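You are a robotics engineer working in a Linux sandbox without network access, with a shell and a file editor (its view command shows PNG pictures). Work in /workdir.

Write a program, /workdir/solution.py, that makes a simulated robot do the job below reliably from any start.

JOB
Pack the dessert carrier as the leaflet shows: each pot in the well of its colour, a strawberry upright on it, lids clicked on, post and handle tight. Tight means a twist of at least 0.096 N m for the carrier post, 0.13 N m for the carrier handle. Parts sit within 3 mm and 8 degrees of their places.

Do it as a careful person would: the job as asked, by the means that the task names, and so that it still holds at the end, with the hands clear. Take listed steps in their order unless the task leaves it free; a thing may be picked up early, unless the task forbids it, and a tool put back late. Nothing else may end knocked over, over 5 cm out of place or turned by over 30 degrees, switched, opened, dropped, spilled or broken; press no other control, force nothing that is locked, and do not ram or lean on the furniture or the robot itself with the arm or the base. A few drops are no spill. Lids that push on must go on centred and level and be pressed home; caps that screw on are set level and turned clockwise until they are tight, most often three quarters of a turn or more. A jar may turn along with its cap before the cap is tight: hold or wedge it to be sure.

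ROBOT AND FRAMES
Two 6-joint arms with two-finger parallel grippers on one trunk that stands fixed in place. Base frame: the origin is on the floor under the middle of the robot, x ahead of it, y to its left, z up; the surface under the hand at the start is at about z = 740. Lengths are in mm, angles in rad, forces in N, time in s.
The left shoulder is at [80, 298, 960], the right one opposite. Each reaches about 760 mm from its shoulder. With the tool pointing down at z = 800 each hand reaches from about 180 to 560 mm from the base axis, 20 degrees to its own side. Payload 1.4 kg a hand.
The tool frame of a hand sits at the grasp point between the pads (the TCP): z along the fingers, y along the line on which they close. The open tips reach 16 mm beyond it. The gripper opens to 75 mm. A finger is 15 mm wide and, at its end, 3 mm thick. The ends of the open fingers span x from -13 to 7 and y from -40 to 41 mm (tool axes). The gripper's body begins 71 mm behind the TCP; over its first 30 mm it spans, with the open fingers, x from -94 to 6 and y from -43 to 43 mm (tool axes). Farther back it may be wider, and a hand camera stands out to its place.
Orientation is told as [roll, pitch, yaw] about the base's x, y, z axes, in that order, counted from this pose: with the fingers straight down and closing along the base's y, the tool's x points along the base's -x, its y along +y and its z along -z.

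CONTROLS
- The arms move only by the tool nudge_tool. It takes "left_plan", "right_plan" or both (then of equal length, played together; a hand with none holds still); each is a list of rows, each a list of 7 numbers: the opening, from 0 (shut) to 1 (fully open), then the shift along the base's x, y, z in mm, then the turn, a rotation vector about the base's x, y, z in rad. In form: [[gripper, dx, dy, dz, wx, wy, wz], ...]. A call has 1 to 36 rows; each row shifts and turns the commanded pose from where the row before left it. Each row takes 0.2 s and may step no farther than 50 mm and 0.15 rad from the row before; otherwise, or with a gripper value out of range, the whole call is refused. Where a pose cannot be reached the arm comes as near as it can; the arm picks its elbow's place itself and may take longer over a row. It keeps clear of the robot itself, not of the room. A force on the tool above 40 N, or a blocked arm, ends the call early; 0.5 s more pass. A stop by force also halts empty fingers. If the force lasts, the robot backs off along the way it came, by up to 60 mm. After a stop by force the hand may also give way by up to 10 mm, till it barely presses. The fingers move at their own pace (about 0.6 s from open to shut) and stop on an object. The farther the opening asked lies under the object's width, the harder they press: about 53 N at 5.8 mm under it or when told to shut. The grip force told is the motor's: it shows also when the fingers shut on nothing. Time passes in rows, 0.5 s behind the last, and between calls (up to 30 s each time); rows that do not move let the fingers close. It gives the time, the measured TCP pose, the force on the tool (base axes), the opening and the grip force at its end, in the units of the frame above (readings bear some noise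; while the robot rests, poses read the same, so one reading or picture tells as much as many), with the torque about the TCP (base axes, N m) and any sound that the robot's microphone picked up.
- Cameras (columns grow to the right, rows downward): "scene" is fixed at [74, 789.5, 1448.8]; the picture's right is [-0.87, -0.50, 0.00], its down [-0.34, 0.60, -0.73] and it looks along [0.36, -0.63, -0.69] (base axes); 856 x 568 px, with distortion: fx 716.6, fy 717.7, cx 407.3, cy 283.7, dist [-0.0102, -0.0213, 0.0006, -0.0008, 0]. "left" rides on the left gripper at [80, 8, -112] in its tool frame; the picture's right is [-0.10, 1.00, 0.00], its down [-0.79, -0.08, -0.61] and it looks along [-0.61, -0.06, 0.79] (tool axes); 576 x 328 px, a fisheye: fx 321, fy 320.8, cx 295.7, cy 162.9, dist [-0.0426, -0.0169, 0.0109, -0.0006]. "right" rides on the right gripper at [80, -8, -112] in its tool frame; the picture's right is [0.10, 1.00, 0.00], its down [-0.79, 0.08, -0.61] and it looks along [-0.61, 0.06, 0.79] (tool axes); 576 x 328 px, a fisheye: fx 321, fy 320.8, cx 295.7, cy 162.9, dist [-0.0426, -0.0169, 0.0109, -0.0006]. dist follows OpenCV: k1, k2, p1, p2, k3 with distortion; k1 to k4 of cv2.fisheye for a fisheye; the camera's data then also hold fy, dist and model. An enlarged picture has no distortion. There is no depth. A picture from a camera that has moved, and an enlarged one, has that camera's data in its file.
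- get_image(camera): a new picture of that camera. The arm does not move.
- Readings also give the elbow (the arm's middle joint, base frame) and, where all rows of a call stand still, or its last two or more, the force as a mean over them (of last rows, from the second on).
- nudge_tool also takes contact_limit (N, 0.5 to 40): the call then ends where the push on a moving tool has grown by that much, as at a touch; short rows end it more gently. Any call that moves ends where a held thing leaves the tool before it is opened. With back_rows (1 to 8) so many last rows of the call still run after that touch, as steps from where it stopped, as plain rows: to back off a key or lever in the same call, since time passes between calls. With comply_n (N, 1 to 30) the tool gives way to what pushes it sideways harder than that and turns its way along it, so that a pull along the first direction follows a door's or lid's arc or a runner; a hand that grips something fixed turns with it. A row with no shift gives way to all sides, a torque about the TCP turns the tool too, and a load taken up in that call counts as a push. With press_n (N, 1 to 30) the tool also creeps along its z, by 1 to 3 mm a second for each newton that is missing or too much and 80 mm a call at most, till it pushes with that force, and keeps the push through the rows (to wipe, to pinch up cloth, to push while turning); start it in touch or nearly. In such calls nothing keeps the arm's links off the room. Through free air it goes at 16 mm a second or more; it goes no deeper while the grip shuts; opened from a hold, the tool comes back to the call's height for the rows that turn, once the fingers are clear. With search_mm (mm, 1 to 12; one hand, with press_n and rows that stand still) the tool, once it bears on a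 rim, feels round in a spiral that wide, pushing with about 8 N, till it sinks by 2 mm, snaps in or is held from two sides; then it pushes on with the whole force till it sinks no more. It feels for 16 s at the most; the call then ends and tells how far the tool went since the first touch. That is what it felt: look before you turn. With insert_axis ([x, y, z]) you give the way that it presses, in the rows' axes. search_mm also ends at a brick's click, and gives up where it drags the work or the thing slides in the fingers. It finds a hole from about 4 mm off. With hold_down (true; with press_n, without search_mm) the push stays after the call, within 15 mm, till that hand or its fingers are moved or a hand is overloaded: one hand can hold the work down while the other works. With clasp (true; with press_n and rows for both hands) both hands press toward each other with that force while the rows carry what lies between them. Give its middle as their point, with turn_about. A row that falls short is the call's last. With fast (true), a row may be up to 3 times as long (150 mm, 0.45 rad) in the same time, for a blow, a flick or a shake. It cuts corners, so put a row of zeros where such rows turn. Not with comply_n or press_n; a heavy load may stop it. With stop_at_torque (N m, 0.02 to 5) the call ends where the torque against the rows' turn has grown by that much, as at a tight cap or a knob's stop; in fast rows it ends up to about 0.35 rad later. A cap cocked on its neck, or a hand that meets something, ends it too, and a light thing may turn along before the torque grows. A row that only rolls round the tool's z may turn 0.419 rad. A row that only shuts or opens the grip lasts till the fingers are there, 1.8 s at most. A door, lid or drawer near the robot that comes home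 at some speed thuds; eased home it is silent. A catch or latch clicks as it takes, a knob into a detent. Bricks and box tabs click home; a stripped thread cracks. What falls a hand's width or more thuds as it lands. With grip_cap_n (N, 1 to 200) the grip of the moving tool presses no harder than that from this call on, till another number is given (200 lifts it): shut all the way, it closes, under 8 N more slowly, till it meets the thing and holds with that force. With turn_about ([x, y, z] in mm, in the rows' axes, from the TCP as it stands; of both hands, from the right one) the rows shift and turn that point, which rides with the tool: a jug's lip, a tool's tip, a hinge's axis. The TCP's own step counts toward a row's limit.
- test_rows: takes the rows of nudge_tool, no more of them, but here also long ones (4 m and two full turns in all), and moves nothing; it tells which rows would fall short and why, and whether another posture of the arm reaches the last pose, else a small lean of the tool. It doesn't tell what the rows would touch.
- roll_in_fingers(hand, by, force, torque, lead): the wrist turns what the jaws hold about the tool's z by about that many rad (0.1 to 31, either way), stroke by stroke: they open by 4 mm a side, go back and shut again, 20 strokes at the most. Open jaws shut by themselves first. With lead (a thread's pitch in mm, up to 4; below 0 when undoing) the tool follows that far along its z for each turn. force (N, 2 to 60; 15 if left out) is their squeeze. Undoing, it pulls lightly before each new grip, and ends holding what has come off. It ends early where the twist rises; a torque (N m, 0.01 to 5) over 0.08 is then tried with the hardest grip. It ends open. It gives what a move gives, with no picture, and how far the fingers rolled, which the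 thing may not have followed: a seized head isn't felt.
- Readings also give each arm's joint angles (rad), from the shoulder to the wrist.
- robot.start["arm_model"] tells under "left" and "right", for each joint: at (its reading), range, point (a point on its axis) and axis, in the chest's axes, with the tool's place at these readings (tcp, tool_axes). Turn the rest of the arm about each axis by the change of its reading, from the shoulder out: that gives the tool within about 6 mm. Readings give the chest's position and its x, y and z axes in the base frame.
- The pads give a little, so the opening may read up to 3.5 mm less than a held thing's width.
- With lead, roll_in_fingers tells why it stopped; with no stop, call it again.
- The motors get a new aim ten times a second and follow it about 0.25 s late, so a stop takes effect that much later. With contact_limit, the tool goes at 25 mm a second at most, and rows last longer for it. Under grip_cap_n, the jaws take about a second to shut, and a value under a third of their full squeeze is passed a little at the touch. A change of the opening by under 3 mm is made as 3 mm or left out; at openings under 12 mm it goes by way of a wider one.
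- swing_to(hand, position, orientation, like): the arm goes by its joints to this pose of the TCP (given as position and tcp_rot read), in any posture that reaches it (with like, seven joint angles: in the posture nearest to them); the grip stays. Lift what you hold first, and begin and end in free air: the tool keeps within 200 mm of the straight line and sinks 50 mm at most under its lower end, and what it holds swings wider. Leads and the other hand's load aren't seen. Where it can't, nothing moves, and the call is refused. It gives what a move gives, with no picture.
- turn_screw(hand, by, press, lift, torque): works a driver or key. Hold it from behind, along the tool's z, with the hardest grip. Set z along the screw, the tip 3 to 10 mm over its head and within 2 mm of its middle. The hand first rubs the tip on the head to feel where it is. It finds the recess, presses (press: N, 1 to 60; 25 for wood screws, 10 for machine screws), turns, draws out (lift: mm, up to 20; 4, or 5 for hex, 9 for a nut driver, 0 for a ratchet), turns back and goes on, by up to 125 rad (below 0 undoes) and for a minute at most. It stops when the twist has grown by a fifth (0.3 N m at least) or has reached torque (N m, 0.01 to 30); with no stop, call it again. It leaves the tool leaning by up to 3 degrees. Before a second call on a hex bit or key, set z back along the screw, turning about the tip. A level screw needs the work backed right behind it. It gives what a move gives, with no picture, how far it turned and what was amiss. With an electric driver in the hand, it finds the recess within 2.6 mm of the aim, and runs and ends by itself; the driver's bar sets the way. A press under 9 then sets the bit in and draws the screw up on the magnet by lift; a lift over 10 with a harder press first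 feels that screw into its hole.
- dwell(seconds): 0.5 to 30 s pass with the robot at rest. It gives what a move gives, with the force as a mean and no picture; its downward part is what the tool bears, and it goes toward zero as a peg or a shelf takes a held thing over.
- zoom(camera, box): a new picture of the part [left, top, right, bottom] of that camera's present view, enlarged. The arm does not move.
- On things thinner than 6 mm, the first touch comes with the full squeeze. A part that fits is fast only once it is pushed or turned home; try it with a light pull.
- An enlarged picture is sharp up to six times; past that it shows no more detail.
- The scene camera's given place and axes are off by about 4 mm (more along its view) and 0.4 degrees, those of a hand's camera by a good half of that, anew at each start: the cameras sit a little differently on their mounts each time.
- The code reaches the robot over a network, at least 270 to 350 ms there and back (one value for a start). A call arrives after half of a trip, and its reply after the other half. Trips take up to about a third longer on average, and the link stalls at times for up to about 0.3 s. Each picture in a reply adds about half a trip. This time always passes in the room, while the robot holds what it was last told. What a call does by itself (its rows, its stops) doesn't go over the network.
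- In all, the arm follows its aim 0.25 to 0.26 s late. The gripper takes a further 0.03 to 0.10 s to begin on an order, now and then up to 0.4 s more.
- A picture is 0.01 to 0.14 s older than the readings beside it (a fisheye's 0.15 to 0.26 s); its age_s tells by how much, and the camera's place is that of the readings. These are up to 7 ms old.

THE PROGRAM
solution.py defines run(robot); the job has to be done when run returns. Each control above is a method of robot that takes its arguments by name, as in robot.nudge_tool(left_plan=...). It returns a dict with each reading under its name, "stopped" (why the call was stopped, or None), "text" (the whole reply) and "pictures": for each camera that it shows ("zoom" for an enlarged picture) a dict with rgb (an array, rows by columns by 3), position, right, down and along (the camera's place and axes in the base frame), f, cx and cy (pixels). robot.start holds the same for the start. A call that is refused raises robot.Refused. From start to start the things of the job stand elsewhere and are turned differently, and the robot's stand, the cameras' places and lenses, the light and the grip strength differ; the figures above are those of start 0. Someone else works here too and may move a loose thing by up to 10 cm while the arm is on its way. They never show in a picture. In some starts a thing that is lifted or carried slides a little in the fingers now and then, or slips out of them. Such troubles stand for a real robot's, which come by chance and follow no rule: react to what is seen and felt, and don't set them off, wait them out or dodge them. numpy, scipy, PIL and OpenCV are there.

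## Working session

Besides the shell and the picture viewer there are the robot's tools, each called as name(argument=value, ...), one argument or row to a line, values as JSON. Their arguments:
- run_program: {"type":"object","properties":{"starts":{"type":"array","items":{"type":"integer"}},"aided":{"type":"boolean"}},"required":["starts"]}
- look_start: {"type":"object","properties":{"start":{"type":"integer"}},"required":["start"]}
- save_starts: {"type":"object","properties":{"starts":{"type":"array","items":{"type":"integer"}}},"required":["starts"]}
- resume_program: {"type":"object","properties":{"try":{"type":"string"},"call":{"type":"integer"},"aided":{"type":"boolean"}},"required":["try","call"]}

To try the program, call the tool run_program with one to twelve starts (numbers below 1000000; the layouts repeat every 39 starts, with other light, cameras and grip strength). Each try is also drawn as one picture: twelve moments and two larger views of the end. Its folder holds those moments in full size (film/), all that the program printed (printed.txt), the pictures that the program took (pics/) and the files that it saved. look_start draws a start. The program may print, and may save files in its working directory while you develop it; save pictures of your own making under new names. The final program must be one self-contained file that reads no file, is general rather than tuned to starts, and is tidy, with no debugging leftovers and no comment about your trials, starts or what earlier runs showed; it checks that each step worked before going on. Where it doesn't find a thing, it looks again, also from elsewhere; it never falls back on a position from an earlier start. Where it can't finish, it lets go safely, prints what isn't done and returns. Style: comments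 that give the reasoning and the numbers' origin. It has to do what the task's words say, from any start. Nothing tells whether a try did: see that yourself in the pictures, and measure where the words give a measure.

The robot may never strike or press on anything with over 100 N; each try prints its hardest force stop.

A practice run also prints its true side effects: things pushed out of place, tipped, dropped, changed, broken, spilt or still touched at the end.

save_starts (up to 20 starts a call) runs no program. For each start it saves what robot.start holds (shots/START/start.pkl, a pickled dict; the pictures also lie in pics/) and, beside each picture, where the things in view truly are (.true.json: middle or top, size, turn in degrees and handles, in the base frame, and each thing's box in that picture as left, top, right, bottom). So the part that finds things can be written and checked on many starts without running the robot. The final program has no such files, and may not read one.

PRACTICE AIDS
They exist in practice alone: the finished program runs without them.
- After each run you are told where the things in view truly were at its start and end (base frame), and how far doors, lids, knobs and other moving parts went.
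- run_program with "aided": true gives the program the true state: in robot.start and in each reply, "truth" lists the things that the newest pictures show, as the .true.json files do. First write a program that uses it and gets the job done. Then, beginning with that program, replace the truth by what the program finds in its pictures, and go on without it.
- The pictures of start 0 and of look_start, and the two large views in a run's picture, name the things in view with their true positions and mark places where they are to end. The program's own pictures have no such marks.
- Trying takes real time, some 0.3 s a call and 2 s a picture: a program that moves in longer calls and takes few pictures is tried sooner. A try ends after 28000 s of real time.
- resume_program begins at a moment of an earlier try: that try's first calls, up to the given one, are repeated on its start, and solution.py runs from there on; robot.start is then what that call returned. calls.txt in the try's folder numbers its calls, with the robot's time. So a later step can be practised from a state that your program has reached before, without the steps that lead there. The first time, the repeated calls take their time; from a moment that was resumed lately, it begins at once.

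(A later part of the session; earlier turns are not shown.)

```bash
cd /workdir && cat src/g_job.py
```

```text
# ------------------------------------------------------------------- the job

class Fitting(NamedTuple):
    """How a part goes on, in mm: its seat's height in the base's frame, and heights above that seat."""
    seat: float
    clear: float   # to pass over what it goes onto
    entry: float   # where it meets the rim of its hole
    within: float  # how exactly it has to be aimed there
    slack: float = 3.0  # how far from its seat it may be seen afterwards


FITTINGS = {POST: Fitting(PLATE_TOP, 12, 12, 0.7), PACK: Fitting(PLATE_TOP, 121, POST_SHOULDER, 1.0),
            **dict.fromkeys(POTS.values(), Fitting(PLATE_TOP, 12.3, 9.4, 1.5)),
            BERRY: Fitting(PLATE_TOP + FLUFF_TOP, 8.5, 0, 0.9, 1.9), LID: Fitting(PLATE_TOP + 51, 31, 9, 0.8),
            DISC: Fitting(106.3, 29, 29, 0.7, 7), HANDLE: Fitting(124.3, 12, 12, 0.7)}
# N m: half as much again as the job asks, since the joints' friction blurs the reading.
TWIST = {POST: 0.17, HANDLE: 0.2}
# rad a row. A stop comes a row late: on the smooth post the pads slip, but the handle has to be turned slowly.
TURN_STEP = {POST: 0.088, HANDLE: 0.035}
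LEAST_TURN = 6 * np.pi  # both threads run for four turns: what sticks much sooner is cocked, not tight
BASE_WEIGHT = 7.5  # N
TOWER = Body(rounded_box((78, 78, 124), 30, (0, 0, 0)))  # the room that the packed carrier takes


def strokes(costs):
    """From the costs of the poses at YAWS: the cost and the angle of the best clockwise stroke from each."""
    worst = np.maximum.accumulate([np.roll(costs, k, axis=-1) for k in range(19)])[1:]
    scores = np.moveaxis(worst, 0, -1) + 0.3 * np.arange(17, -1, -1)
    return scores.min(-1), YAWS[scores.argmin(-1) + 1]


class Packer(Hands):
    """The steps of the leaflet."""

    def sweeping(self, shift):
        """The ground that the base sweeps on a shift."""
        centre, *plan = column(self.base.solids()[0])
        return [(centre + share * shift, *plan) for share in np.linspace(0, 1, 8)]

    def base_site(self):
        """The shift that brings the base within easy reach of both arms, and the things that lie in its way."""
        plate, light = column(self.base.solids()[0]), self.light_things()
        taken = ~self.table_top() & (norm(GRID - plate[0]) < 420) & (beside(GRID, plate) > 14)
        for thing in light:
            taken &= norm(GRID - thing.frame[:2, 3]) > thing.kind.radius + 16
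        points = np.vstack([[thing.frame[:2, 3] for thing in light] or np.zeros((0, 2)), GRID[taken]])
        needed = np.r_[[thing.kind.radius + 12 for thing in light], np.full(taken.sum(), 6)]
        needed = np.minimum(needed, beside(points, plate) - 2)  # what is close already may stay so
        best = np.inf, None
        for shift in sorted(around(240)[::3, ::3].reshape(-1, 2), key=norm):
            reach = np.array([norm(plate[0] + shift - arm.root[:2]) for arm in self.arms])
            # Beyond 470 mm an arm can't give the handle half a turn; each thing moved is some risk.
            cost = ((np.maximum(reach - 450, 0) / 60) ** 2).sum() + 20 * (reach.min() > 470) + 1.5 * shift.any() + norm(shift) / 200
            if cost < best[0]:
                met = np.min([beside(points, one) for one in self.sweeping(shift)], 0) < needed
                if not met[len(light):].any() and cost + 1.5 * met.sum() < best[0]:
                    best = cost + 1.5 * met.sum(), (shift, list(itertools.compress(light, met)))
        say("site", round(best[0], 1), plate[0], best[1][0], [t.kind.name for t in best[1][1]])  # DEV
        return best[1]

    def draw_base_near(self):
        """If the base stands too far off, clear its way and carry it by its stud, just off the table."""
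        self.empty_hands()
        shapes = grasps(GRIPS[BASE], YAWS)
        for _ in range(4):
            shift, in_way = self.base_site()
            if not shift.any():
                return
            goal = shifted(self.base.frame, [*shift, 0])
            for thing in in_way:
                self.put_down(self.fetch(thing.kind, chosen=thing), avoid=self.sweeping(shift))
            costs = np.array([self.rate_pick(arm, self.base, self.base.frame @ shapes)
                              + self.rate(arm, goal @ shapes, OPEN / 2, self.columns([self.base]), lambda t: [backed(t, 60)])
                              for arm in self.arms])
            arm, shape = self.choose(costs + LEAN_COSTS[:, None], shapes, self.base)
            if self.take(arm, self.base, shape):
                self.note_lifted(self.base)
                start, end = arm.tool(), shifted(arm.tool(), [*shift, 0])
                stations = [start, raised(start, 10), raised(end, 10), end]
                path = np.vstack([arm.q, arm.q, *(arm.line(*leg) for leg in itertools.pairwise(stations))])
                path = np.vstack([path, path[-1], path[-1]])
                borne = np.minimum(np.arange(len(path)), np.arange(len(path))[::-1]).clip(0, 3) / 3
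                bear = [arm.push(q, -BASE_WEIGHT * share, self.base.hold[:3, 3]) for q, share in zip(path, borne)]
                done = arm.follow(path, False, bear)
                say("carried", done, gap(arm.tool(), end) * DEG, arm.force, arm.width)  # DEV
                self.let_go(arm, 70)
                self.move_base(upright(*self.base.frame[:2, 3], yaw=yaw_of(self.base.frame)))
                self.sight_base(arm.look())
                if norm(gap(self.base.frame, goal)[:2]) < 15:
                    return
        raise Trouble("the carrier base could not be brought within reach")

    def clear_round_base(self):
        """Set aside, while the hand can still get at them, the things that the packed carrier would hem in."""
        tower = [column(body) for body in placed([TOWER], self.base.frame)]
        for thing in self.loose():
            tools = thing.frame @ grasps(GRIPS[thing.kind], GRIPS[thing.kind].yaws)
            if min(self.rate_pick(arm, thing, tools, tower, self.loose()).min() for arm in self.arms) >= BLOCKED:
                try:
                    self.put_down(self.fetch(thing.kind, chosen=thing), avoid=tower)
                except OutOfReach:  # its neighbours are in the way; they will be gone in its turn
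                    pass

    def rate_seat(self, arm, kind, seat, tools):
        """The cost of putting a part on its seat from each of some poses, and of its first turn if it has a thread."""
        costs = self.rate_put(arm, kind, self.base.frame @ seat, tools, FITTINGS[kind].clear)
        return strokes(costs)[0] if kind in TWIST else costs

    def uses(self, kind, seat):
        tools = self.base.frame @ seat @ grasps(GRIPS[kind], YAWS)
        blind = (kind is PACK) * (LEANS > 0.6)  # from over the post, a camera that leans more looks past the base
        slant = (kind is BERRY) * 4 * LEANS.clip(0)  # no hole guides a berry, and the steeper the view the truer the aim
        return np.array([self.rate_seat(arm, kind, seat, tools).min(1) + BLOCKED * blind + slant for arm in self.arms])

    def best_turn(self, arm, kind, seat, tools):
        """Which of the poses at YAWS is best for putting a part on its seat."""
        # Most of the base is in view when the camera looks inward over the well.
        costs = self.rate_seat(arm, kind, seat, tools) - 0.01 * (tools[:, :3, 0] @ self.base.frame[:3, :3] @ (seat[:3, 3] * [1, 1, 0]))
        say("put", round(costs.min(), 1), costs.argmin())  # DEV
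        if costs.min() > BLOCKED - 1:
            raise Trouble(f"the place of the {kind.name} is out of reach")
        return costs.argmin()

    def sight_under(self, view, thing):
        """The base's pose for the work with a part; the disc hides it, so there the sighting before has to do."""
        return self.base.latest if thing.kind is DISC else self.sight_base(view, thing)

    def present(self, arm, seat):
        """Bring the held part over its seat and measure both; gives the pose to put it in."""
        thing, target = arm.held, self.base.frame @ seat
        tools = self.put_poses(thing, target)
        k = self.best_turn(arm, thing.kind, seat, tools)
        hover = raised(tools[k], FITTINGS[thing.kind].clear + 16)
        self.travel(arm, hover if thing.kind is DISC else self.overlooking(arm, hover, target))
        self.check_hold(arm)
        view = arm.look()
        self.sight_held(view)
        target = self.sight_under(view, thing) @ seat @ upright(0, 0, 0, YAWS[k])
        hover = raised(target @ inv(thing.hold), FITTINGS[thing.kind].clear + 14)
        if norm(gap(hover, arm.tool())[:2]) > 4:
            self.move(arm, hover, 25)
        return target

    def rehearse(self, kind, seat, uses):
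        """Sight the base with an empty hand from where the part will be put on; that arm alone is then fit for it."""
        part = self.search(kind)[0]
        picks = [self.rate_pick(arm, part, part.frame @ grasps(GRIPS[kind], YAWS)).min(1).clip(0, 4) for arm in self.arms]
        k, lean = np.unravel_index((uses + picks + LEAN_COSTS).argmin(), uses.shape)
        arm, tools = self.arms[k], self.base.frame @ seat @ grasps(GRIPS[kind], YAWS)[lean]
        self.use(arm)
        arm.opening = OPEN
        hover = raised(tools[self.best_turn(arm, kind, seat, tools)], FITTINGS[kind].clear + 16)
        self.travel(arm, self.overlooking(arm, hover, self.base.frame))
        self.sight_base(arm.look())
        uses[1 - k] = BLOCKED

    def overlooking(self, arm, tool, target):
        """The pose drawn back toward its camera's side until the camera sees the base under the target."""
        foot, back = np.r_[target[:2, 3], TABLE + PLATE_TOP], tool[:3, 0] * [1, 1, 0]
        for _ in range(10):
            _, down, along = apply(inv(tool @ arm.mount), foot)
            further = shifted(tool, 10 * back / norm(back))
            if down / along > -0.33 or not self.roomy(arm, further, 12):
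                break
            tool = further
        return tool

    def release(self, arm, seat):
        """Let go of a part at its seat, and see that it has come to rest there."""
        thing = self.let_go(arm, 60)
        thing.seat = seat @ upright(0, 0, 0, yaw_of(thing.frame) - yaw_of(self.base.frame))
        thing.frame = self.base.frame @ thing.seat
        self.packed.append(thing)
        if thing.kind in TWIST:
            return
        view = arm.look()
        base = self.sight_under(view, thing)
        thing.frame = base @ thing.seat
        fit = self.sight(view, thing, (3, 0.4 if thing.kind is BERRY else 2, 0.01, 0))  # a berry can't hang on a rim
        if fit.support < 0.55:
            fit = best_fit([fit, self.sight(view, thing, (8, 5, 0.1, 0), reaches=(24, 12, 6, 3, 2))])
        miss = gap(inv(base) @ fit.frame, thing.seat)
        say("CHECK", thing.kind.name, round(fit.support, 2), fit.count, miss * DEG)  # DEV
        keep("check " + thing.kind.name, view, fit.frame, fit.seen)  # DEV
        if fit.support < 0.35:
            self.packed.remove(thing)
            if thing.kind in FALLS:
                self.recover(thing)
                if thing in self.sighted and norm((thing.frame - base @ seat)[:2, 3]) < 30:  # it is there, but askew
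                    self.forget(thing)
                    thing.seat = inv(self.base.frame) @ thing.frame
                    self.packed.append(thing)
            raise Trouble(f"the {thing.kind.name} has not stayed in its place")
        if norm(miss[:2]) > FITTINGS[thing.kind].slack or miss[2] > 4.5 or norm(miss[3:5]) > 0.1:
            thing.seat = nudged(thing.seat, miss)
            self.move_base(self.base.frame)
            raise Trouble(f"the {thing.kind.name} is not well in its place")

    def put_in(self, kind, at=(0, 0)):
        """Put a part on its seat: the one in hand or askew there from a try before, or else one from the table."""
        fitting = FITTINGS[kind]
        seat = pose((*at[:2], fitting.seat))
        arm = self.empty_hands(but=kind)
        if arm is None:
            askew = next((one for one in self.packed if one.kind is kind and norm((one.seat - seat)[:2, 3]) < 30), None)
            uses = self.uses(kind, seat)
            if kind is DISC and not askew:
                self.rehearse(kind, seat, uses)
            arm = self.fetch(kind, uses[..., None], askew)
        target = self.present(arm, seat)
        arm.snapped = False
        self.lower(arm, target, fitting.entry, fitting.within)
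        if kind is BERRY:
            self.centre(arm, seat)
        elif kind is LID:
            self.click(arm, target)
        elif kind in TWIST:
            self.start_thread(arm, target)
        elif self.height_over(arm, target) > 5.5:  # a part that has tipped in the fingers reads high
            raise Trouble(f"the {kind.name} does not go all the way down")
        self.release(arm, seat)

    def centre(self, arm, seat):
        """No hole guides a berry. But while it rests on the fluff its height is sure, so a picture tells how far off it is."""
        thing = arm.held
        for _ in range(4):
            view, now = arm.look(), arm.tool() @ thing.hold
            place = (self.sight_base(view, thing) @ seat)[:3, 3]
            fit = locate(view, BERRY, pose((*now[:2, 3], place[2]), now[:3, :3]), (2.5, 0.3, 0.02, 0), (10, 6, 3, 2))
            say("centre", round(fit.support, 2), fit.count, fit.frame[:3, 3] - place, now[:3, 3] - place)  # DEV
            keep("centre", view, fit.frame, fit.seen)  # DEV
            if fit.support < 0.45 or norm((fit.frame[:3, 3] - place)[:2]) < 1.1:
                return
            thing.hold = inv(arm.tool()) @ fit.frame
            point = thing.hold[:3, 3]
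            arm.dip(point, place[2] + 5)
            arm.aim(point, place, 0.6)
            arm.dip(point, place[2] + 0.7, TOUCH)  # the new hold already counts in the arm's give

    def click(self, arm, target):
        """Press a lid home, which takes about 12 N. On its pot it no longer bends, so it can be gripped firmly."""
        point = arm.held.hold[:3, 3]
        arm.grip(0, 25)
        for force in (6, 9, 12, 15, 18, 22):
            q = arm.dipped(point, apply(arm.tool(), point)[2] - 1)
            arm.follow([q, q], False, arm.push(q, force, point))
            say("press", force, gap(arm.tool() @ arm.held.hold, target) * DEG, arm.force, arm.width, arm.snapped)  # DEV
            # A lid that stays high is cocked on the rim, and one that sinks without a click slides in the fingers.
            if arm.snapped or not -6 < self.height_over(arm, target) < 2.9:
                break
        if not arm.snapped:
            raise Trouble("the lid does not click on")

    def turn(self, arm, target, push):
        """Turn the held part clockwise as far as the arm goes; gives the angle at which it came tight, if it did."""
        thing = arm.held
        now = arm.tool() @ thing.hold
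        target = pose((*target[:2, 3], now[2, 3] - 0.3), target[:3, :3]) @ upright(0, 0, 0, yaw_of(now) - yaw_of(target))
        angle = strokes(self.rate(arm, self.put_poses(thing, target), GRIPS[thing.kind].width + 9, self.columns([thing]),
                                  lambda t: [backed(t, 25), backed(t, 60)]))[1][0]
        path = arm.solve(self.put_poses(thing, target, -np.linspace(0, angle, int(angle / TURN_STEP[thing.kind]) + 2)[1:]))
        done = arm.follow(path, False, [arm.push(q, push, thing.hold[:3, 3]) for q in path], stop_at_torque=TWIST[thing.kind])
        say("turn", round(np.degrees(angle)), done, gap(arm.tool() @ thing.hold, target) * DEG, arm.force, arm.torque, arm.width, arm.reply[arm.name + "_torque"], (arm.command - arm.q) * 1e3)  # DEV
        turned = abs(gap(arm.tool() @ thing.hold, target)[5])
        thing.turned += turned
        return np.inf if done else turned

    def start_thread(self, arm, target):
        arm.held.turned = 0.0
        self.turn(arm, target, 4)
        before = self.height_over(arm, target)
        point = arm.held.hold[:3, 3]
        arm.follow([arm.dipped(point, target[2, 3] + before + 7)] * 2, False)
        say("pull", round(before, 1), round(self.height_over(arm, target), 1), arm.force)  # DEV
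        if self.height_over(arm, target) > before + 4.5:
            raise Trouble(f"the {arm.held.kind.name} has not caught its thread")

    def tighten(self, kind):
        """Turn a part on, stroke by stroke, until it has come tight and a fresh stroke finds it so at once."""
        self.empty_hands()
        thing = next(one for one in self.packed if one.kind is kind)
        shapes, angles = grasps(GRIPS[kind], YAWS), [np.inf]
        for _ in range(24):
            costs = np.array([strokes(self.rate_pick(arm, thing, thing.frame @ shapes))[0] for arm in self.arms])
            arm, shape = self.choose(costs + LEAN_COSTS[:, None] + BLOCKED * ~np.isin(YAWS, GRIPS[kind].yaws), shapes, thing)
            if self.take(arm, thing, shape):
                angles.append(self.turn(arm, thing.frame, 3))
                self.let_go(arm, 40)
                thing.seat = pose(thing.seat[:3, 3]) @ upright(0, 0, 0, yaw_of(thing.frame) - yaw_of(self.base.frame))
                self.move_base(self.base.frame)
                if angles[-2] < np.inf and angles[-1] < 0.45 and thing.turned > LEAST_TURN:
                    return
        raise Trouble(f"the {kind.name} does not come tight")

    def stand_handle(self):
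        """The handle lies on its side. One hand holds it up by its bar's end, and the other takes it from the top."""
        giver = self.fetch(LAID_HANDLE, BLOCKED * np.r_[0, 0, np.ones(len(SPARE_HOLDS))])
        taker = giver.partner
        self.sight_held(giver.look())
        hold = giver.held.hold @ HANDLE_LYING
        # The taker's fingers widen away from its camera, so the camera goes to the giver's end of the bar.
        shape = grasp(GRIPS[HANDLE], np.pi * (inv(hold)[0, 3] > 0), 0.0)
        meeting = self.meeting({giver: inv(hold), taker: shape})
        self.travel(giver, meeting @ inv(hold))
        self.check_hold(giver)
        handle = Thing(HANDLE, giver.tool() @ hold, 0)
        taker.opening = GRIPS[HANDLE].opening
        self.travel(taker, backed(handle.frame @ shape, 140))
        self.move(taker, backed(handle.frame @ shape, LOOK_BACK), 25)
        fingers = placed(hand_screens(giver.width), giver.tool())
        view = taker.look()
        fit = locate(view, HANDLE, handle.frame, (4, 4, 0.02, 0.02), (14, 8, 4, 2), fingers)
        say("offer", round(fit.support, 2), fit.count, fit.x * DEG)  # DEV
        keep("offer", view, fit.frame, fit.seen)  # DEV
        handle.frame = fit.frame
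        if not self.reach_for(taker, handle, shape, (2, 2, 0.01, 0.02), fingers):
            raise Trouble("the handle could not be passed from hand to hand")
        self.kinds = KINDS + [HANDLE]
        self.let_go(giver, 110)
        self.park(giver)
        uses = self.uses(HANDLE, pose(UP * FITTINGS[HANDLE].seat))
        say("uses", uses)  # DEV
        if uses[self.arms.index(taker), LEANS == 0] > uses.min() + 2:
            self.put_down(taker, self.arms[uses.min(1).argmin()])

    def put_handle_on(self):
        if self.wanted(HANDLE) and self.search(HANDLE, LAID_HANDLE)[0].kind is LAID_HANDLE:
            self.stand_handle()
        self.put_in(HANDLE)

    def meeting(self, shapes):
        """A pose in the air that both arms can hold, each from its own side."""
        axes = np.array([rot(yaw * UP) @ rot([roll, 0, 0]) @ rot([0, pitch, 0]) for yaw in YAWS[::2]
                         for roll in np.arange(-1.2, 1.3, 0.3) for pitch in (-0.5, -0.25, 0, 0.25, 0.5)])
        frames = np.array([pose((x, y, z), one) for x in (300, 360, 420) for y in (-80, 0, 80) for z in (950, 1000) for one in axes])
        room, apart = np.inf, 0
        for arm, shape in shapes.items():
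            for back in (0, 140):
                room = np.minimum(room, arm.room(arm.solve(backed(frames @ shape, back))))
            apart = apart - arm.side * (frames @ shape @ pose(-TCP_FROM_WRIST))[:, 1, 3]
        score = 2.5 * np.minimum(room, 0.3) + np.minimum(apart - 200, 0) / 300 + 0.1 * frames[:, 2, 2]
        for k in np.argsort(-score)[:200]:
            if room[k] > 0 and all(self.roomy(arm, frames[k] @ shape, 29) for arm, shape in shapes.items()):
                say("meeting", frames[k], room[k], apart[k])  # DEV
                return frames[k]
        raise Trouble("the hands can't meet")
```

```bash
cd /workdir && cat src/h_run.py; cat src/d_things.py
```

```text
    def steps(self):
        """The leaflet's steps in their order, each with what it is to bring about."""
        def in_well(kind, colour):
            return lambda: self.put_in(kind, self.well(colour))

        return [("find the parts", self.survey),
                ("account for all of them", self.take_stock),
                ("bring the base within reach", self.draw_base_near),
                ("clear the ground round the base", self.clear_round_base),
                ("put the post on", lambda: self.put_in(POST)),
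                ("tighten the post", lambda: self.tighten(POST)),
                ("put the cool pack over the post", lambda: self.put_in(PACK)),
                *((f"put the {colour} pot in its well", in_well(POTS[colour], colour)) for colour in FLAVOURS),
                *((f"put a strawberry on the {colour} pot", in_well(BERRY, colour)) for colour in FLAVOURS),
                *((f"click a lid onto the {colour} pot", in_well(LID, colour)) for colour in FLAVOURS),
                ("put the keeper disc on", lambda: self.put_in(DISC)),
                ("put the handle on", self.put_handle_on),
                ("tighten the handle", lambda: self.tighten(HANDLE)),
                ("draw the hands back", lambda: self.park(*self.arms))]

    def withdraw(self, keep_hold):
        """Get the hands clear after a step has failed; a part in hand is kept, or set down on the table."""
        for arm in self.arms:
            if arm.held and not self.still_holds(arm):
                arm.grip(GRIPS[arm.held.kind].width + 9)  # the fingers may have shut on a thinner part of it
                arm.held = None
            if arm.held and arm.held in (self.base, *self.packed):
                self.let_go(arm)
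            if arm.tool()[2, 3] < 950:
                self.move(arm, arm.above(arm.tool(), 960), 14)
        for arm in self.arms:
            # The disc would hide the base, and a lid may be gripped too hard to go on.
            if arm.held and (not keep_hold or arm.held.kind in (DISC, LID, LAID_HANDLE)):
                self.put_down(arm)

    def attempt(self, step):
        """Do a step; gives the last trouble if it fails.

        A part in hand gets a second try at once; all other tries begin with a fresh look at everything.
        """
        trouble = None
        for tried in range(TRIES):
            try:
                if tried:
                    self.withdraw(keep_hold=tried % 2)
                if tried > any(arm.held for arm in self.arms) and self.base:
                    self.resurvey()
                step()
                return None
            except (Trouble, self.robot.Refused) as error:
                trouble = error
                say("TROUBLE", error)  # DEV
                print("T", len(LOG.L), error)  # DEV
        return trouble


TRIES = 5


def run(robot):
    packer = Packer(robot)
    steps = packer.steps()
    steps = dev_steps(packer, steps)  # DEV
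    for index, (_, step) in enumerate(steps):
        trouble = packer.attempt(step)
        checkpoint(packer, _)  # DEV
        if trouble:
            try:
                packer.withdraw(keep_hold=False)
                packer.park(*packer.arms)
            except (Trouble, robot.Refused) as error:
                print(f"The hands could not be drawn back: {error}.")
            print(f"Stopped because {trouble}. Not done: {'; '.join(name for name, _ in steps[index:])}.")
            return
    print("The carrier is packed.")
# -------------------------------------------------------------------- things

GRID_STEP = 4.0
GRID = np.stack(np.meshgrid(np.arange(100, 920, GRID_STEP), np.arange(-800, 800, GRID_STEP), indexing="ij"), -1)


@functools.lru_cache(20)
def grid_pixels(view, camera, height):
    eye = np.frombuffer(camera).reshape(4, 4)[:3, 3]
    uv = view.project(np.dstack([GRID, np.full(GRID.shape[:2], TABLE + height)])).astype(np.float32)
    near = norm(GRID - eye[:2]) < 1.9 * (eye[2] - TABLE - height)  # not at a grazing angle
    return uv, (view.visible(uv) & near).astype(np.float32)


def ground(view, names, height):
    """The share of some colours over the grid, taken to lie at a height above the table, and where it is in view."""
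    uv, seen = grid_pixels(view, view.frame.tobytes(), height)
    return view.share(names, uv) * seen, seen


def largest_patch(mask):
    _, labels, stats, _ = cv2.connectedComponentsWithStats(mask.astype(np.uint8))
    return mask & (labels == 1 + np.argmax(np.r_[stats[1:, cv2.CC_STAT_AREA], 0]))


def average(image, kernel):
    return cv2.filter2D(image, -1, kernel, borderType=cv2.BORDER_CONSTANT)


def around(reach):
    steps = np.arange(-int(reach / GRID_STEP), int(reach / GRID_STEP) + 1) * GRID_STEP
    return np.stack(np.meshgrid(steps, steps, indexing="ij"), -1)


def ring(inner, outer):
    return lambda at: (norm(at) >= inner) & (norm(at) <= outer)


def patch(half_x, half_y, x=0, y=0):
    return lambda at: (abs(at - (x, y)) <= (half_x, half_y)).all(-1)


def border(half_x, half_y, width):
    return lambda at: patch(half_x + width, half_y + width)(at) & ~patch(half_x, half_y)(at)


class Kind:
    """A kind of thing. Its frame is in the middle of its underside, z up as it stands when packed.

    bodies give its outline and solids what it hides. marks are (height, region, colours, weight):
    the weighted shares of colours in regions of level planes add up to about 1 where it stands.
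    A lopsided thing has several looks, as it may face any way.
    """

    def __init__(self, name, number, radius, height, bodies, marks, solids=None, period=None, rests=np.eye(4), stacked=False):
        self.name, self.number, self.radius, self.height = name, number, radius, height
        self.bodies, self.marks, self.period, self.rests, self.kernels = bodies, marks, period, rests, None
        self.solids = solids or [Body(lathe([(radius, 0), (radius, height)]))]
        self.own_screens, self.looks = bodies if stacked else [], [bodies]
        self.upright, self.lying = self, np.eye(4)  # for a fallen thing: its kind proper, and that one's frame in this one's

    def spot(self, view, least, where=np.ones(GRID.shape[:2], bool), level=0.0):
        """The places on a part of the grid where a view matches the marks, best first; `level` is the underside's height."""
        cells = np.argwhere(where & (ground(view, self.marks[0][2], level + self.marks[0][0])[0] > 0.5))
        if len(cells) < 5:
            return []
        area = around(1.45 * self.radius + 28)
        crop = tuple(slice(max(low - len(area), 0), high + len(area)) for low, high in zip(cells.min(0), cells.max(0)))
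        maps = [[one[crop] for one in ground(view, names, level + height)] for height, _, names, _ in self.marks]
        yaws = np.linspace(0, self.period, int(self.period * self.radius / 12), endpoint=False) if self.period else [0.0]
        if self.kernels is None:
            self.kernels = np.array([[region(area @ rot(yaw * UP)[:2, :2]) for _, region, _, _ in self.marks]
                                     for yaw in yaws], np.float32)
            self.kernels /= self.kernels.sum((2, 3), keepdims=True)
        # A first, rough score over all yaws at once picks the places worth a closer look.
        rough, grid, found = self.score(maps, self.kernels.mean(0)) * where[crop], GRID[crop], []
        for _ in range(self.number + 2):
            cell = np.array(np.unravel_index(rough.argmax(), rough.shape))
            if rough[tuple(cell)] < (0.1 if self.period else least):
                break
            rough[norm(grid - grid[tuple(cell)]) < max(1.5 * self.radius, 30)] = 0
            slack = int(self.radius / 3 / GRID_STEP) if self.period else 0
            window, near = (tuple(slice(max(c - reach, 0), c + reach + 1) for c in cell)
                            for reach in (len(area) // 2 + slack, slack))
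            scores, part = np.zeros((len(yaws), *rough.shape), np.float32), [(a[window], b[window]) for a, b in maps]
            for score, kernels in zip(scores, self.kernels):
                score[window] = self.score(part, kernels)
            scores = scores[(slice(None), *near)]
            k, row, column = np.unravel_index(scores.argmax(), scores.shape)
            if scores.max() > least:
                found.append((float(scores.max()), upright(*grid[near][row, column], yaw=yaws[k]) @ self.rests))
        return sorted(found, key=lambda one: -one[0])

    def score(self, maps, kernels):
        return sum(mark[3] * average(share, kernel) / np.maximum(average(seen, kernel), 0.6)
                   for (share, seen), mark, kernel in zip(maps, self.marks, kernels))


# Sizes in mm, measured in close pictures.
PLATE_HALF, PLATE_TOP, RING_TOP, STUD_TOP = 95.0, 16.0, 28.3, 28.0
WELLS = np.array([(47.35, 47.35, PLATE_TOP), (-47.35, 47.35, PLATE_TOP), (-47.35, -47.35, PLATE_TOP), (47.35, -47.35, PLATE_TOP)])
FLUFF_TOP, POST_SHOULDER, BOARD_TOP, MAT_TOP, PEG_OFFSET = 51.5, 93.0, 8.0, 6.0, 75.0
STEM, BAR_MIDDLE = 26.5, 35.2

RING_COLOURS = FLAVOURS + ("floor",)
WOOD, METAL, GLOOM = ("wood", "yellow"), ("white", "grey", "black", "brown"), ("black", "grey")
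RINGS = [Body(lathe([(32.95, 0), (32.95, 11.7), (32.35, 12.3)], well), RING_COLOURS, ("white",), 48) for well in WELLS]
HOLES = [Hole(lathe([(27.8, 0), (27.8, 9.4), (30.8, 12.3)], well), ("white",), RING_COLOURS, 36) for well in WELLS]
PLATE = Body(rounded_box((PLATE_HALF, PLATE_HALF, 8), 3.4, (0, 0, 8)), ("white",), ("table",), 80)


def on_rings(at):
    return abs(norm(abs(at) - WELLS[0, :2]) - 30) < 5


BASE = Kind("base", 1, 95, RING_TOP, [PLATE] + RINGS + HOLES,
            [(20, on_rings, RING_COLOURS, 0.7), (20, lambda at: patch(92, 92)(at) & ~on_rings(at), ("white",), 0.6),
             (20, lambda at: patch(92, 92)(at) & ~on_rings(at), RING_COLOURS + ("table", "wood"), -0.6),
             (20, border(100, 100, 10), ("white",), -0.3)], [PLATE] + RINGS, np.pi / 2)
POTS = {colour: Kind(colour + " pot", 1, 27, 60, [Body(lathe([(24.9, FLUFF_TOP)]), (colour,), faint=True)],
                     [(50, ring(0, 23), (colour,), 0.85), (28, ring(0, 20), (colour,), 0.3),
                      (50, ring(29, 40), (colour,), -0.5), (0, ring(50, 55), (colour,), -0.7)])
        for colour in FLAVOURS}
PACK = Kind("cool pack", 1, 27, 68,
            [Body(lathe([(24, 0), (27.1, 3), (27.1, 65.2), (24, 68.3)]), ("blue",), count=70),
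             Hole(lathe([(9.7, 68.3)]), None, ("blue",), 24, faint=True)],
            [(66, ring(12, 25), ("blue",), 0.6), (4, ring(0, 24), ("blue",), 0.5), (66, ring(30, 40), ("blue",), -0.4)])
# A strawberry's sections (radius, height, shift): its tip leans to one side, and each section is a rounded triangle.
SECTIONS = np.array([(8.3, 0, -0.7), (11.0, 3.3, -0.5), (13.1, 7.3, -0.3), (13.3, 12.3, 0.2), (12.1, 17.3, 1.0),
                     (10.3, 21.8, 2.0), (8.1, 25.3, 2.9), (5.8, 27.8, 3.8), (2.4, 29.5, 4.6)])
BULGE = 1 + 0.067 * np.sin(2 * RING) - 0.034 * np.cos(3 * RING) + 0.019 * np.sin(3 * RING)
BERRY_FLESH = np.vstack([lathe([(r, 0)]) * BULGE[:, None] + (x, 0, z) for r, z, x in SECTIONS])[::2]
BERRY = Kind("strawberry", 4, 14, 30, [Body(lathe(SECTIONS[:, :2]), ("red",), count=40)],
             [(14, ring(0, 11), ("red",), 1.0), (14, ring(22, 32), ("red", "pink", "white"), -1.0)])
BERRY.looks = [[Body(BERRY_FLESH @ rot(yaw * UP), ("red",), count=40)] for yaw in RING[::4]]
LID = Kind("lid", 4, 30.5, 38,
           [Body(lathe([(30.6, 0), (30.6, 10.3), (29.9, 11.3)]), ("white", "grey"), faint=True),
            Hole(lathe([(23.9, 9.8), (23.9, 11.3)]), None, ("white",), 36)],
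           [(11, ring(24, 30), ("white",), 1.2), (11, ring(0, 18), ("white",), -0.6), (11, ring(35, 42), ("white",), -0.6)],
           [Body(lathe([(30.5, 0), (30.5, 11)])), Body(lathe([(25, 11), (24, 30), (12, 38)]))])
DISC = Kind("keeper disc", 1, 82, 18,
            [Body(lathe([(82.4, 0), (82.4, 3.5)]), WOOD, count=90), Body(lathe([(16, 17.5)]), WOOD, count=30, faint=True),
             Hole(lathe([(4.3, 17.5)]), None, WOOD, 12, faint=True)],
            [(4, ring(50, 80), WOOD, 1.0), (4, ring(86, 104), WOOD, -1.5)],
            [Body(lathe([(82, 0), (82, 4)])), Body(lathe([(16, 4), (16, 18)]))])
POST = Kind("post", 1, 9, 121,
            [Body(lathe([(3.7, 100), (3.7, 120), (3, 121)]), METAL, count=30, faint=True),
             Body(lathe([(7.6, 0), (9, 1.5), (9, 91.5), (7.6, POST_SHOULDER)]), count=60)],
            [(8, ring(10, 22), ("green",), 0.55), (124, ring(0, 4), METAL, 0.25), (113, ring(0, 4), METAL, 0.25),
             (101, ring(0, 8), METAL, 0.35), (116, ring(17, 22), METAL, -0.5)],
            [Body(lathe([(9, 0), (9, POST_SHOULDER)])), Body(lathe([(4, POST_SHOULDER), (4, 121)]))],
            rests=pose((0, 0, BOARD_TOP)), stacked=True)
# In the hand: the post's silhouette hardly shows a slide along it, and dark fluff glints grey from so near.
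HELD_LOOKS = {POST: POST.bodies + [Rim(lathe([(9, 91.3)]), METAL, count=48, faint=True)],
              POTS["brown"]: [Body(lathe([(24.9, FLUFF_TOP)]), ("brown", *GLOOM), faint=True)]}
HANDLE_BODIES = [Body(rounded_box((36.3, 10.1, 8.8), 6, (0, 0, BAR_MIDDLE)), GLOOM),
                 Body(lathe([(10.9, 0), (10.9, STEM)]), GLOOM, count=36)]
HANDLE = Kind("handle", 1, 36, 44, HANDLE_BODIES,
              [(40, patch(33, 7), GLOOM, 1.0), (40, border(42, 26, 10), GLOOM, -0.7)], HANDLE_BODIES, np.pi, stacked=True)
# A lying handle's frame is under the middle of its bar; its thicker stem tips it by 3 degrees.
HANDLE_LYING = pose((0, -35, 11), rot([-np.radians(93), 0, 0]))
LAID_BODIES = [Body(apply(HANDLE_LYING, body.points), GLOOM, count=body.count) for body in HANDLE_BODIES]
LAID_HANDLE = Kind("handle", 1, 36, 22, LAID_BODIES,
                   [(11, patch(33, 7, 0, 10), GLOOM, 0.7), (11, patch(8, 10, 0, -12), GLOOM, 0.4),
                    (11, border(44, 30, 10), GLOOM, -0.9),
                    (11, lambda at: patch(9, 9, 28, -18)(at) | patch(9, 9, -28, -18)(at), GLOOM, -0.3)],
                   LAID_BODIES, 2 * np.pi, pose((0, 11, 0)), stacked=True)
KINDS = [POST, PACK, *POTS.values(), BERRY, LID, DISC, LAID_HANDLE]

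# What makes a sighting: the least score of the marks, and share and number of outline points found.
PROOF = {**dict.fromkeys(KINDS, (0.6, 0.45, 14)), **dict.fromkeys(POTS.values(), (0.72, 0.6, 20)),
         POST: (0.9, 0.55, 24), HANDLE: (0.6, 0.6, 30), LAID_HANDLE: (0.6, 0.65, 30)}


class Fall(NamedTuple):
    """What there is to know of a kind of thing that has fallen over, in mm and degrees."""
    colour: str
    bodies: list
    middle: float  # of its coloured part, along its axis; it is gripped there
    width: float
    patch: float   # the radius of that part
    rests: list    # the tilts, and turns about its axis, at which it comes to rest; first one on its side
    rights: int    # let go at up to this tilt, it falls back upright, or at least not onto its side


FALLS = {**{kind: Fall(colour, [Body(lathe([(24.9, 2), (24.9, FLUFF_TOP)]), tuple({colour, "brown"}))], 27, 54, 28,
                       [(90, 0), (50, 0), (0, 0), (180, 0)], 10)
            for colour, kind in POTS.items()},
         PACK: Fall("blue", PACK.bodies[:1], 34, 54, 32, [(90, 0), (50, 0), (0, 0)], 5),
         BERRY: Fall("red", [Body(BERRY_FLESH, ("red", "pink", "brown"), count=40)], 12, 27, 14,
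                     [(104, 100), (120, -110), (115, -135), (115, 135), (91, 20), (40, 0), (0, 0)], 40),
         LID: Fall("white", [LID.bodies[0], Hole(lathe([(27.6, 0), (23.9, 9.8), (23.9, 11.3)]), None, ("white",), 36)],
                   5.6, 61, 32, [(109, 0), (0, 0), (180, 0)], 40),
         POST: Fall("white", [POST.bodies[0], Body(POST.bodies[1].points, METAL, faint=True)], 47, 18, 46,
                    [(90, 0), (0, 0)], 0)}


def placed(bodies, frame):
    return [type(body)(apply(frame, body.points), body.inside, body.outside, body.count, body.faint) for body in bodies]


def best_fit(fits):
    return max(fits, key=lambda fit: fit.score)


def locate(view, kind, frame, spread, reaches=(8, 4, 2.5, 2), screens=()):
    """Fit a thing's outline to a view, from a guess of its pose; screens are bodies, in the room, that may hide it.

    spread tells how far off the guess may be: sideways and in height (mm), in tilt and in yaw (rad).
    """
    screens, to_camera = placed(screens, inv(frame)) + kind.own_screens, inv(view.frame)
    sideways, height, tilt, yaw = spread
    fit = best_fit(Fit(lambda x: [(view, to_camera @ nudged(frame, x), bodies, screens)],
                       [sideways, sideways, height, tilt, tilt, yaw if kind.period else 1e-6], reaches)
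                   for bodies in (kind.looks if norm(gap(frame, view.frame)[:3]) < 250 else [kind.bodies]))
    fit.frame = nudged(frame, fit.x)
    return fit


def proven(kind, fit, share=1.0):
    return fit.support > share * PROOF[kind][1] and fit.count >= share * PROOF[kind][2]
```

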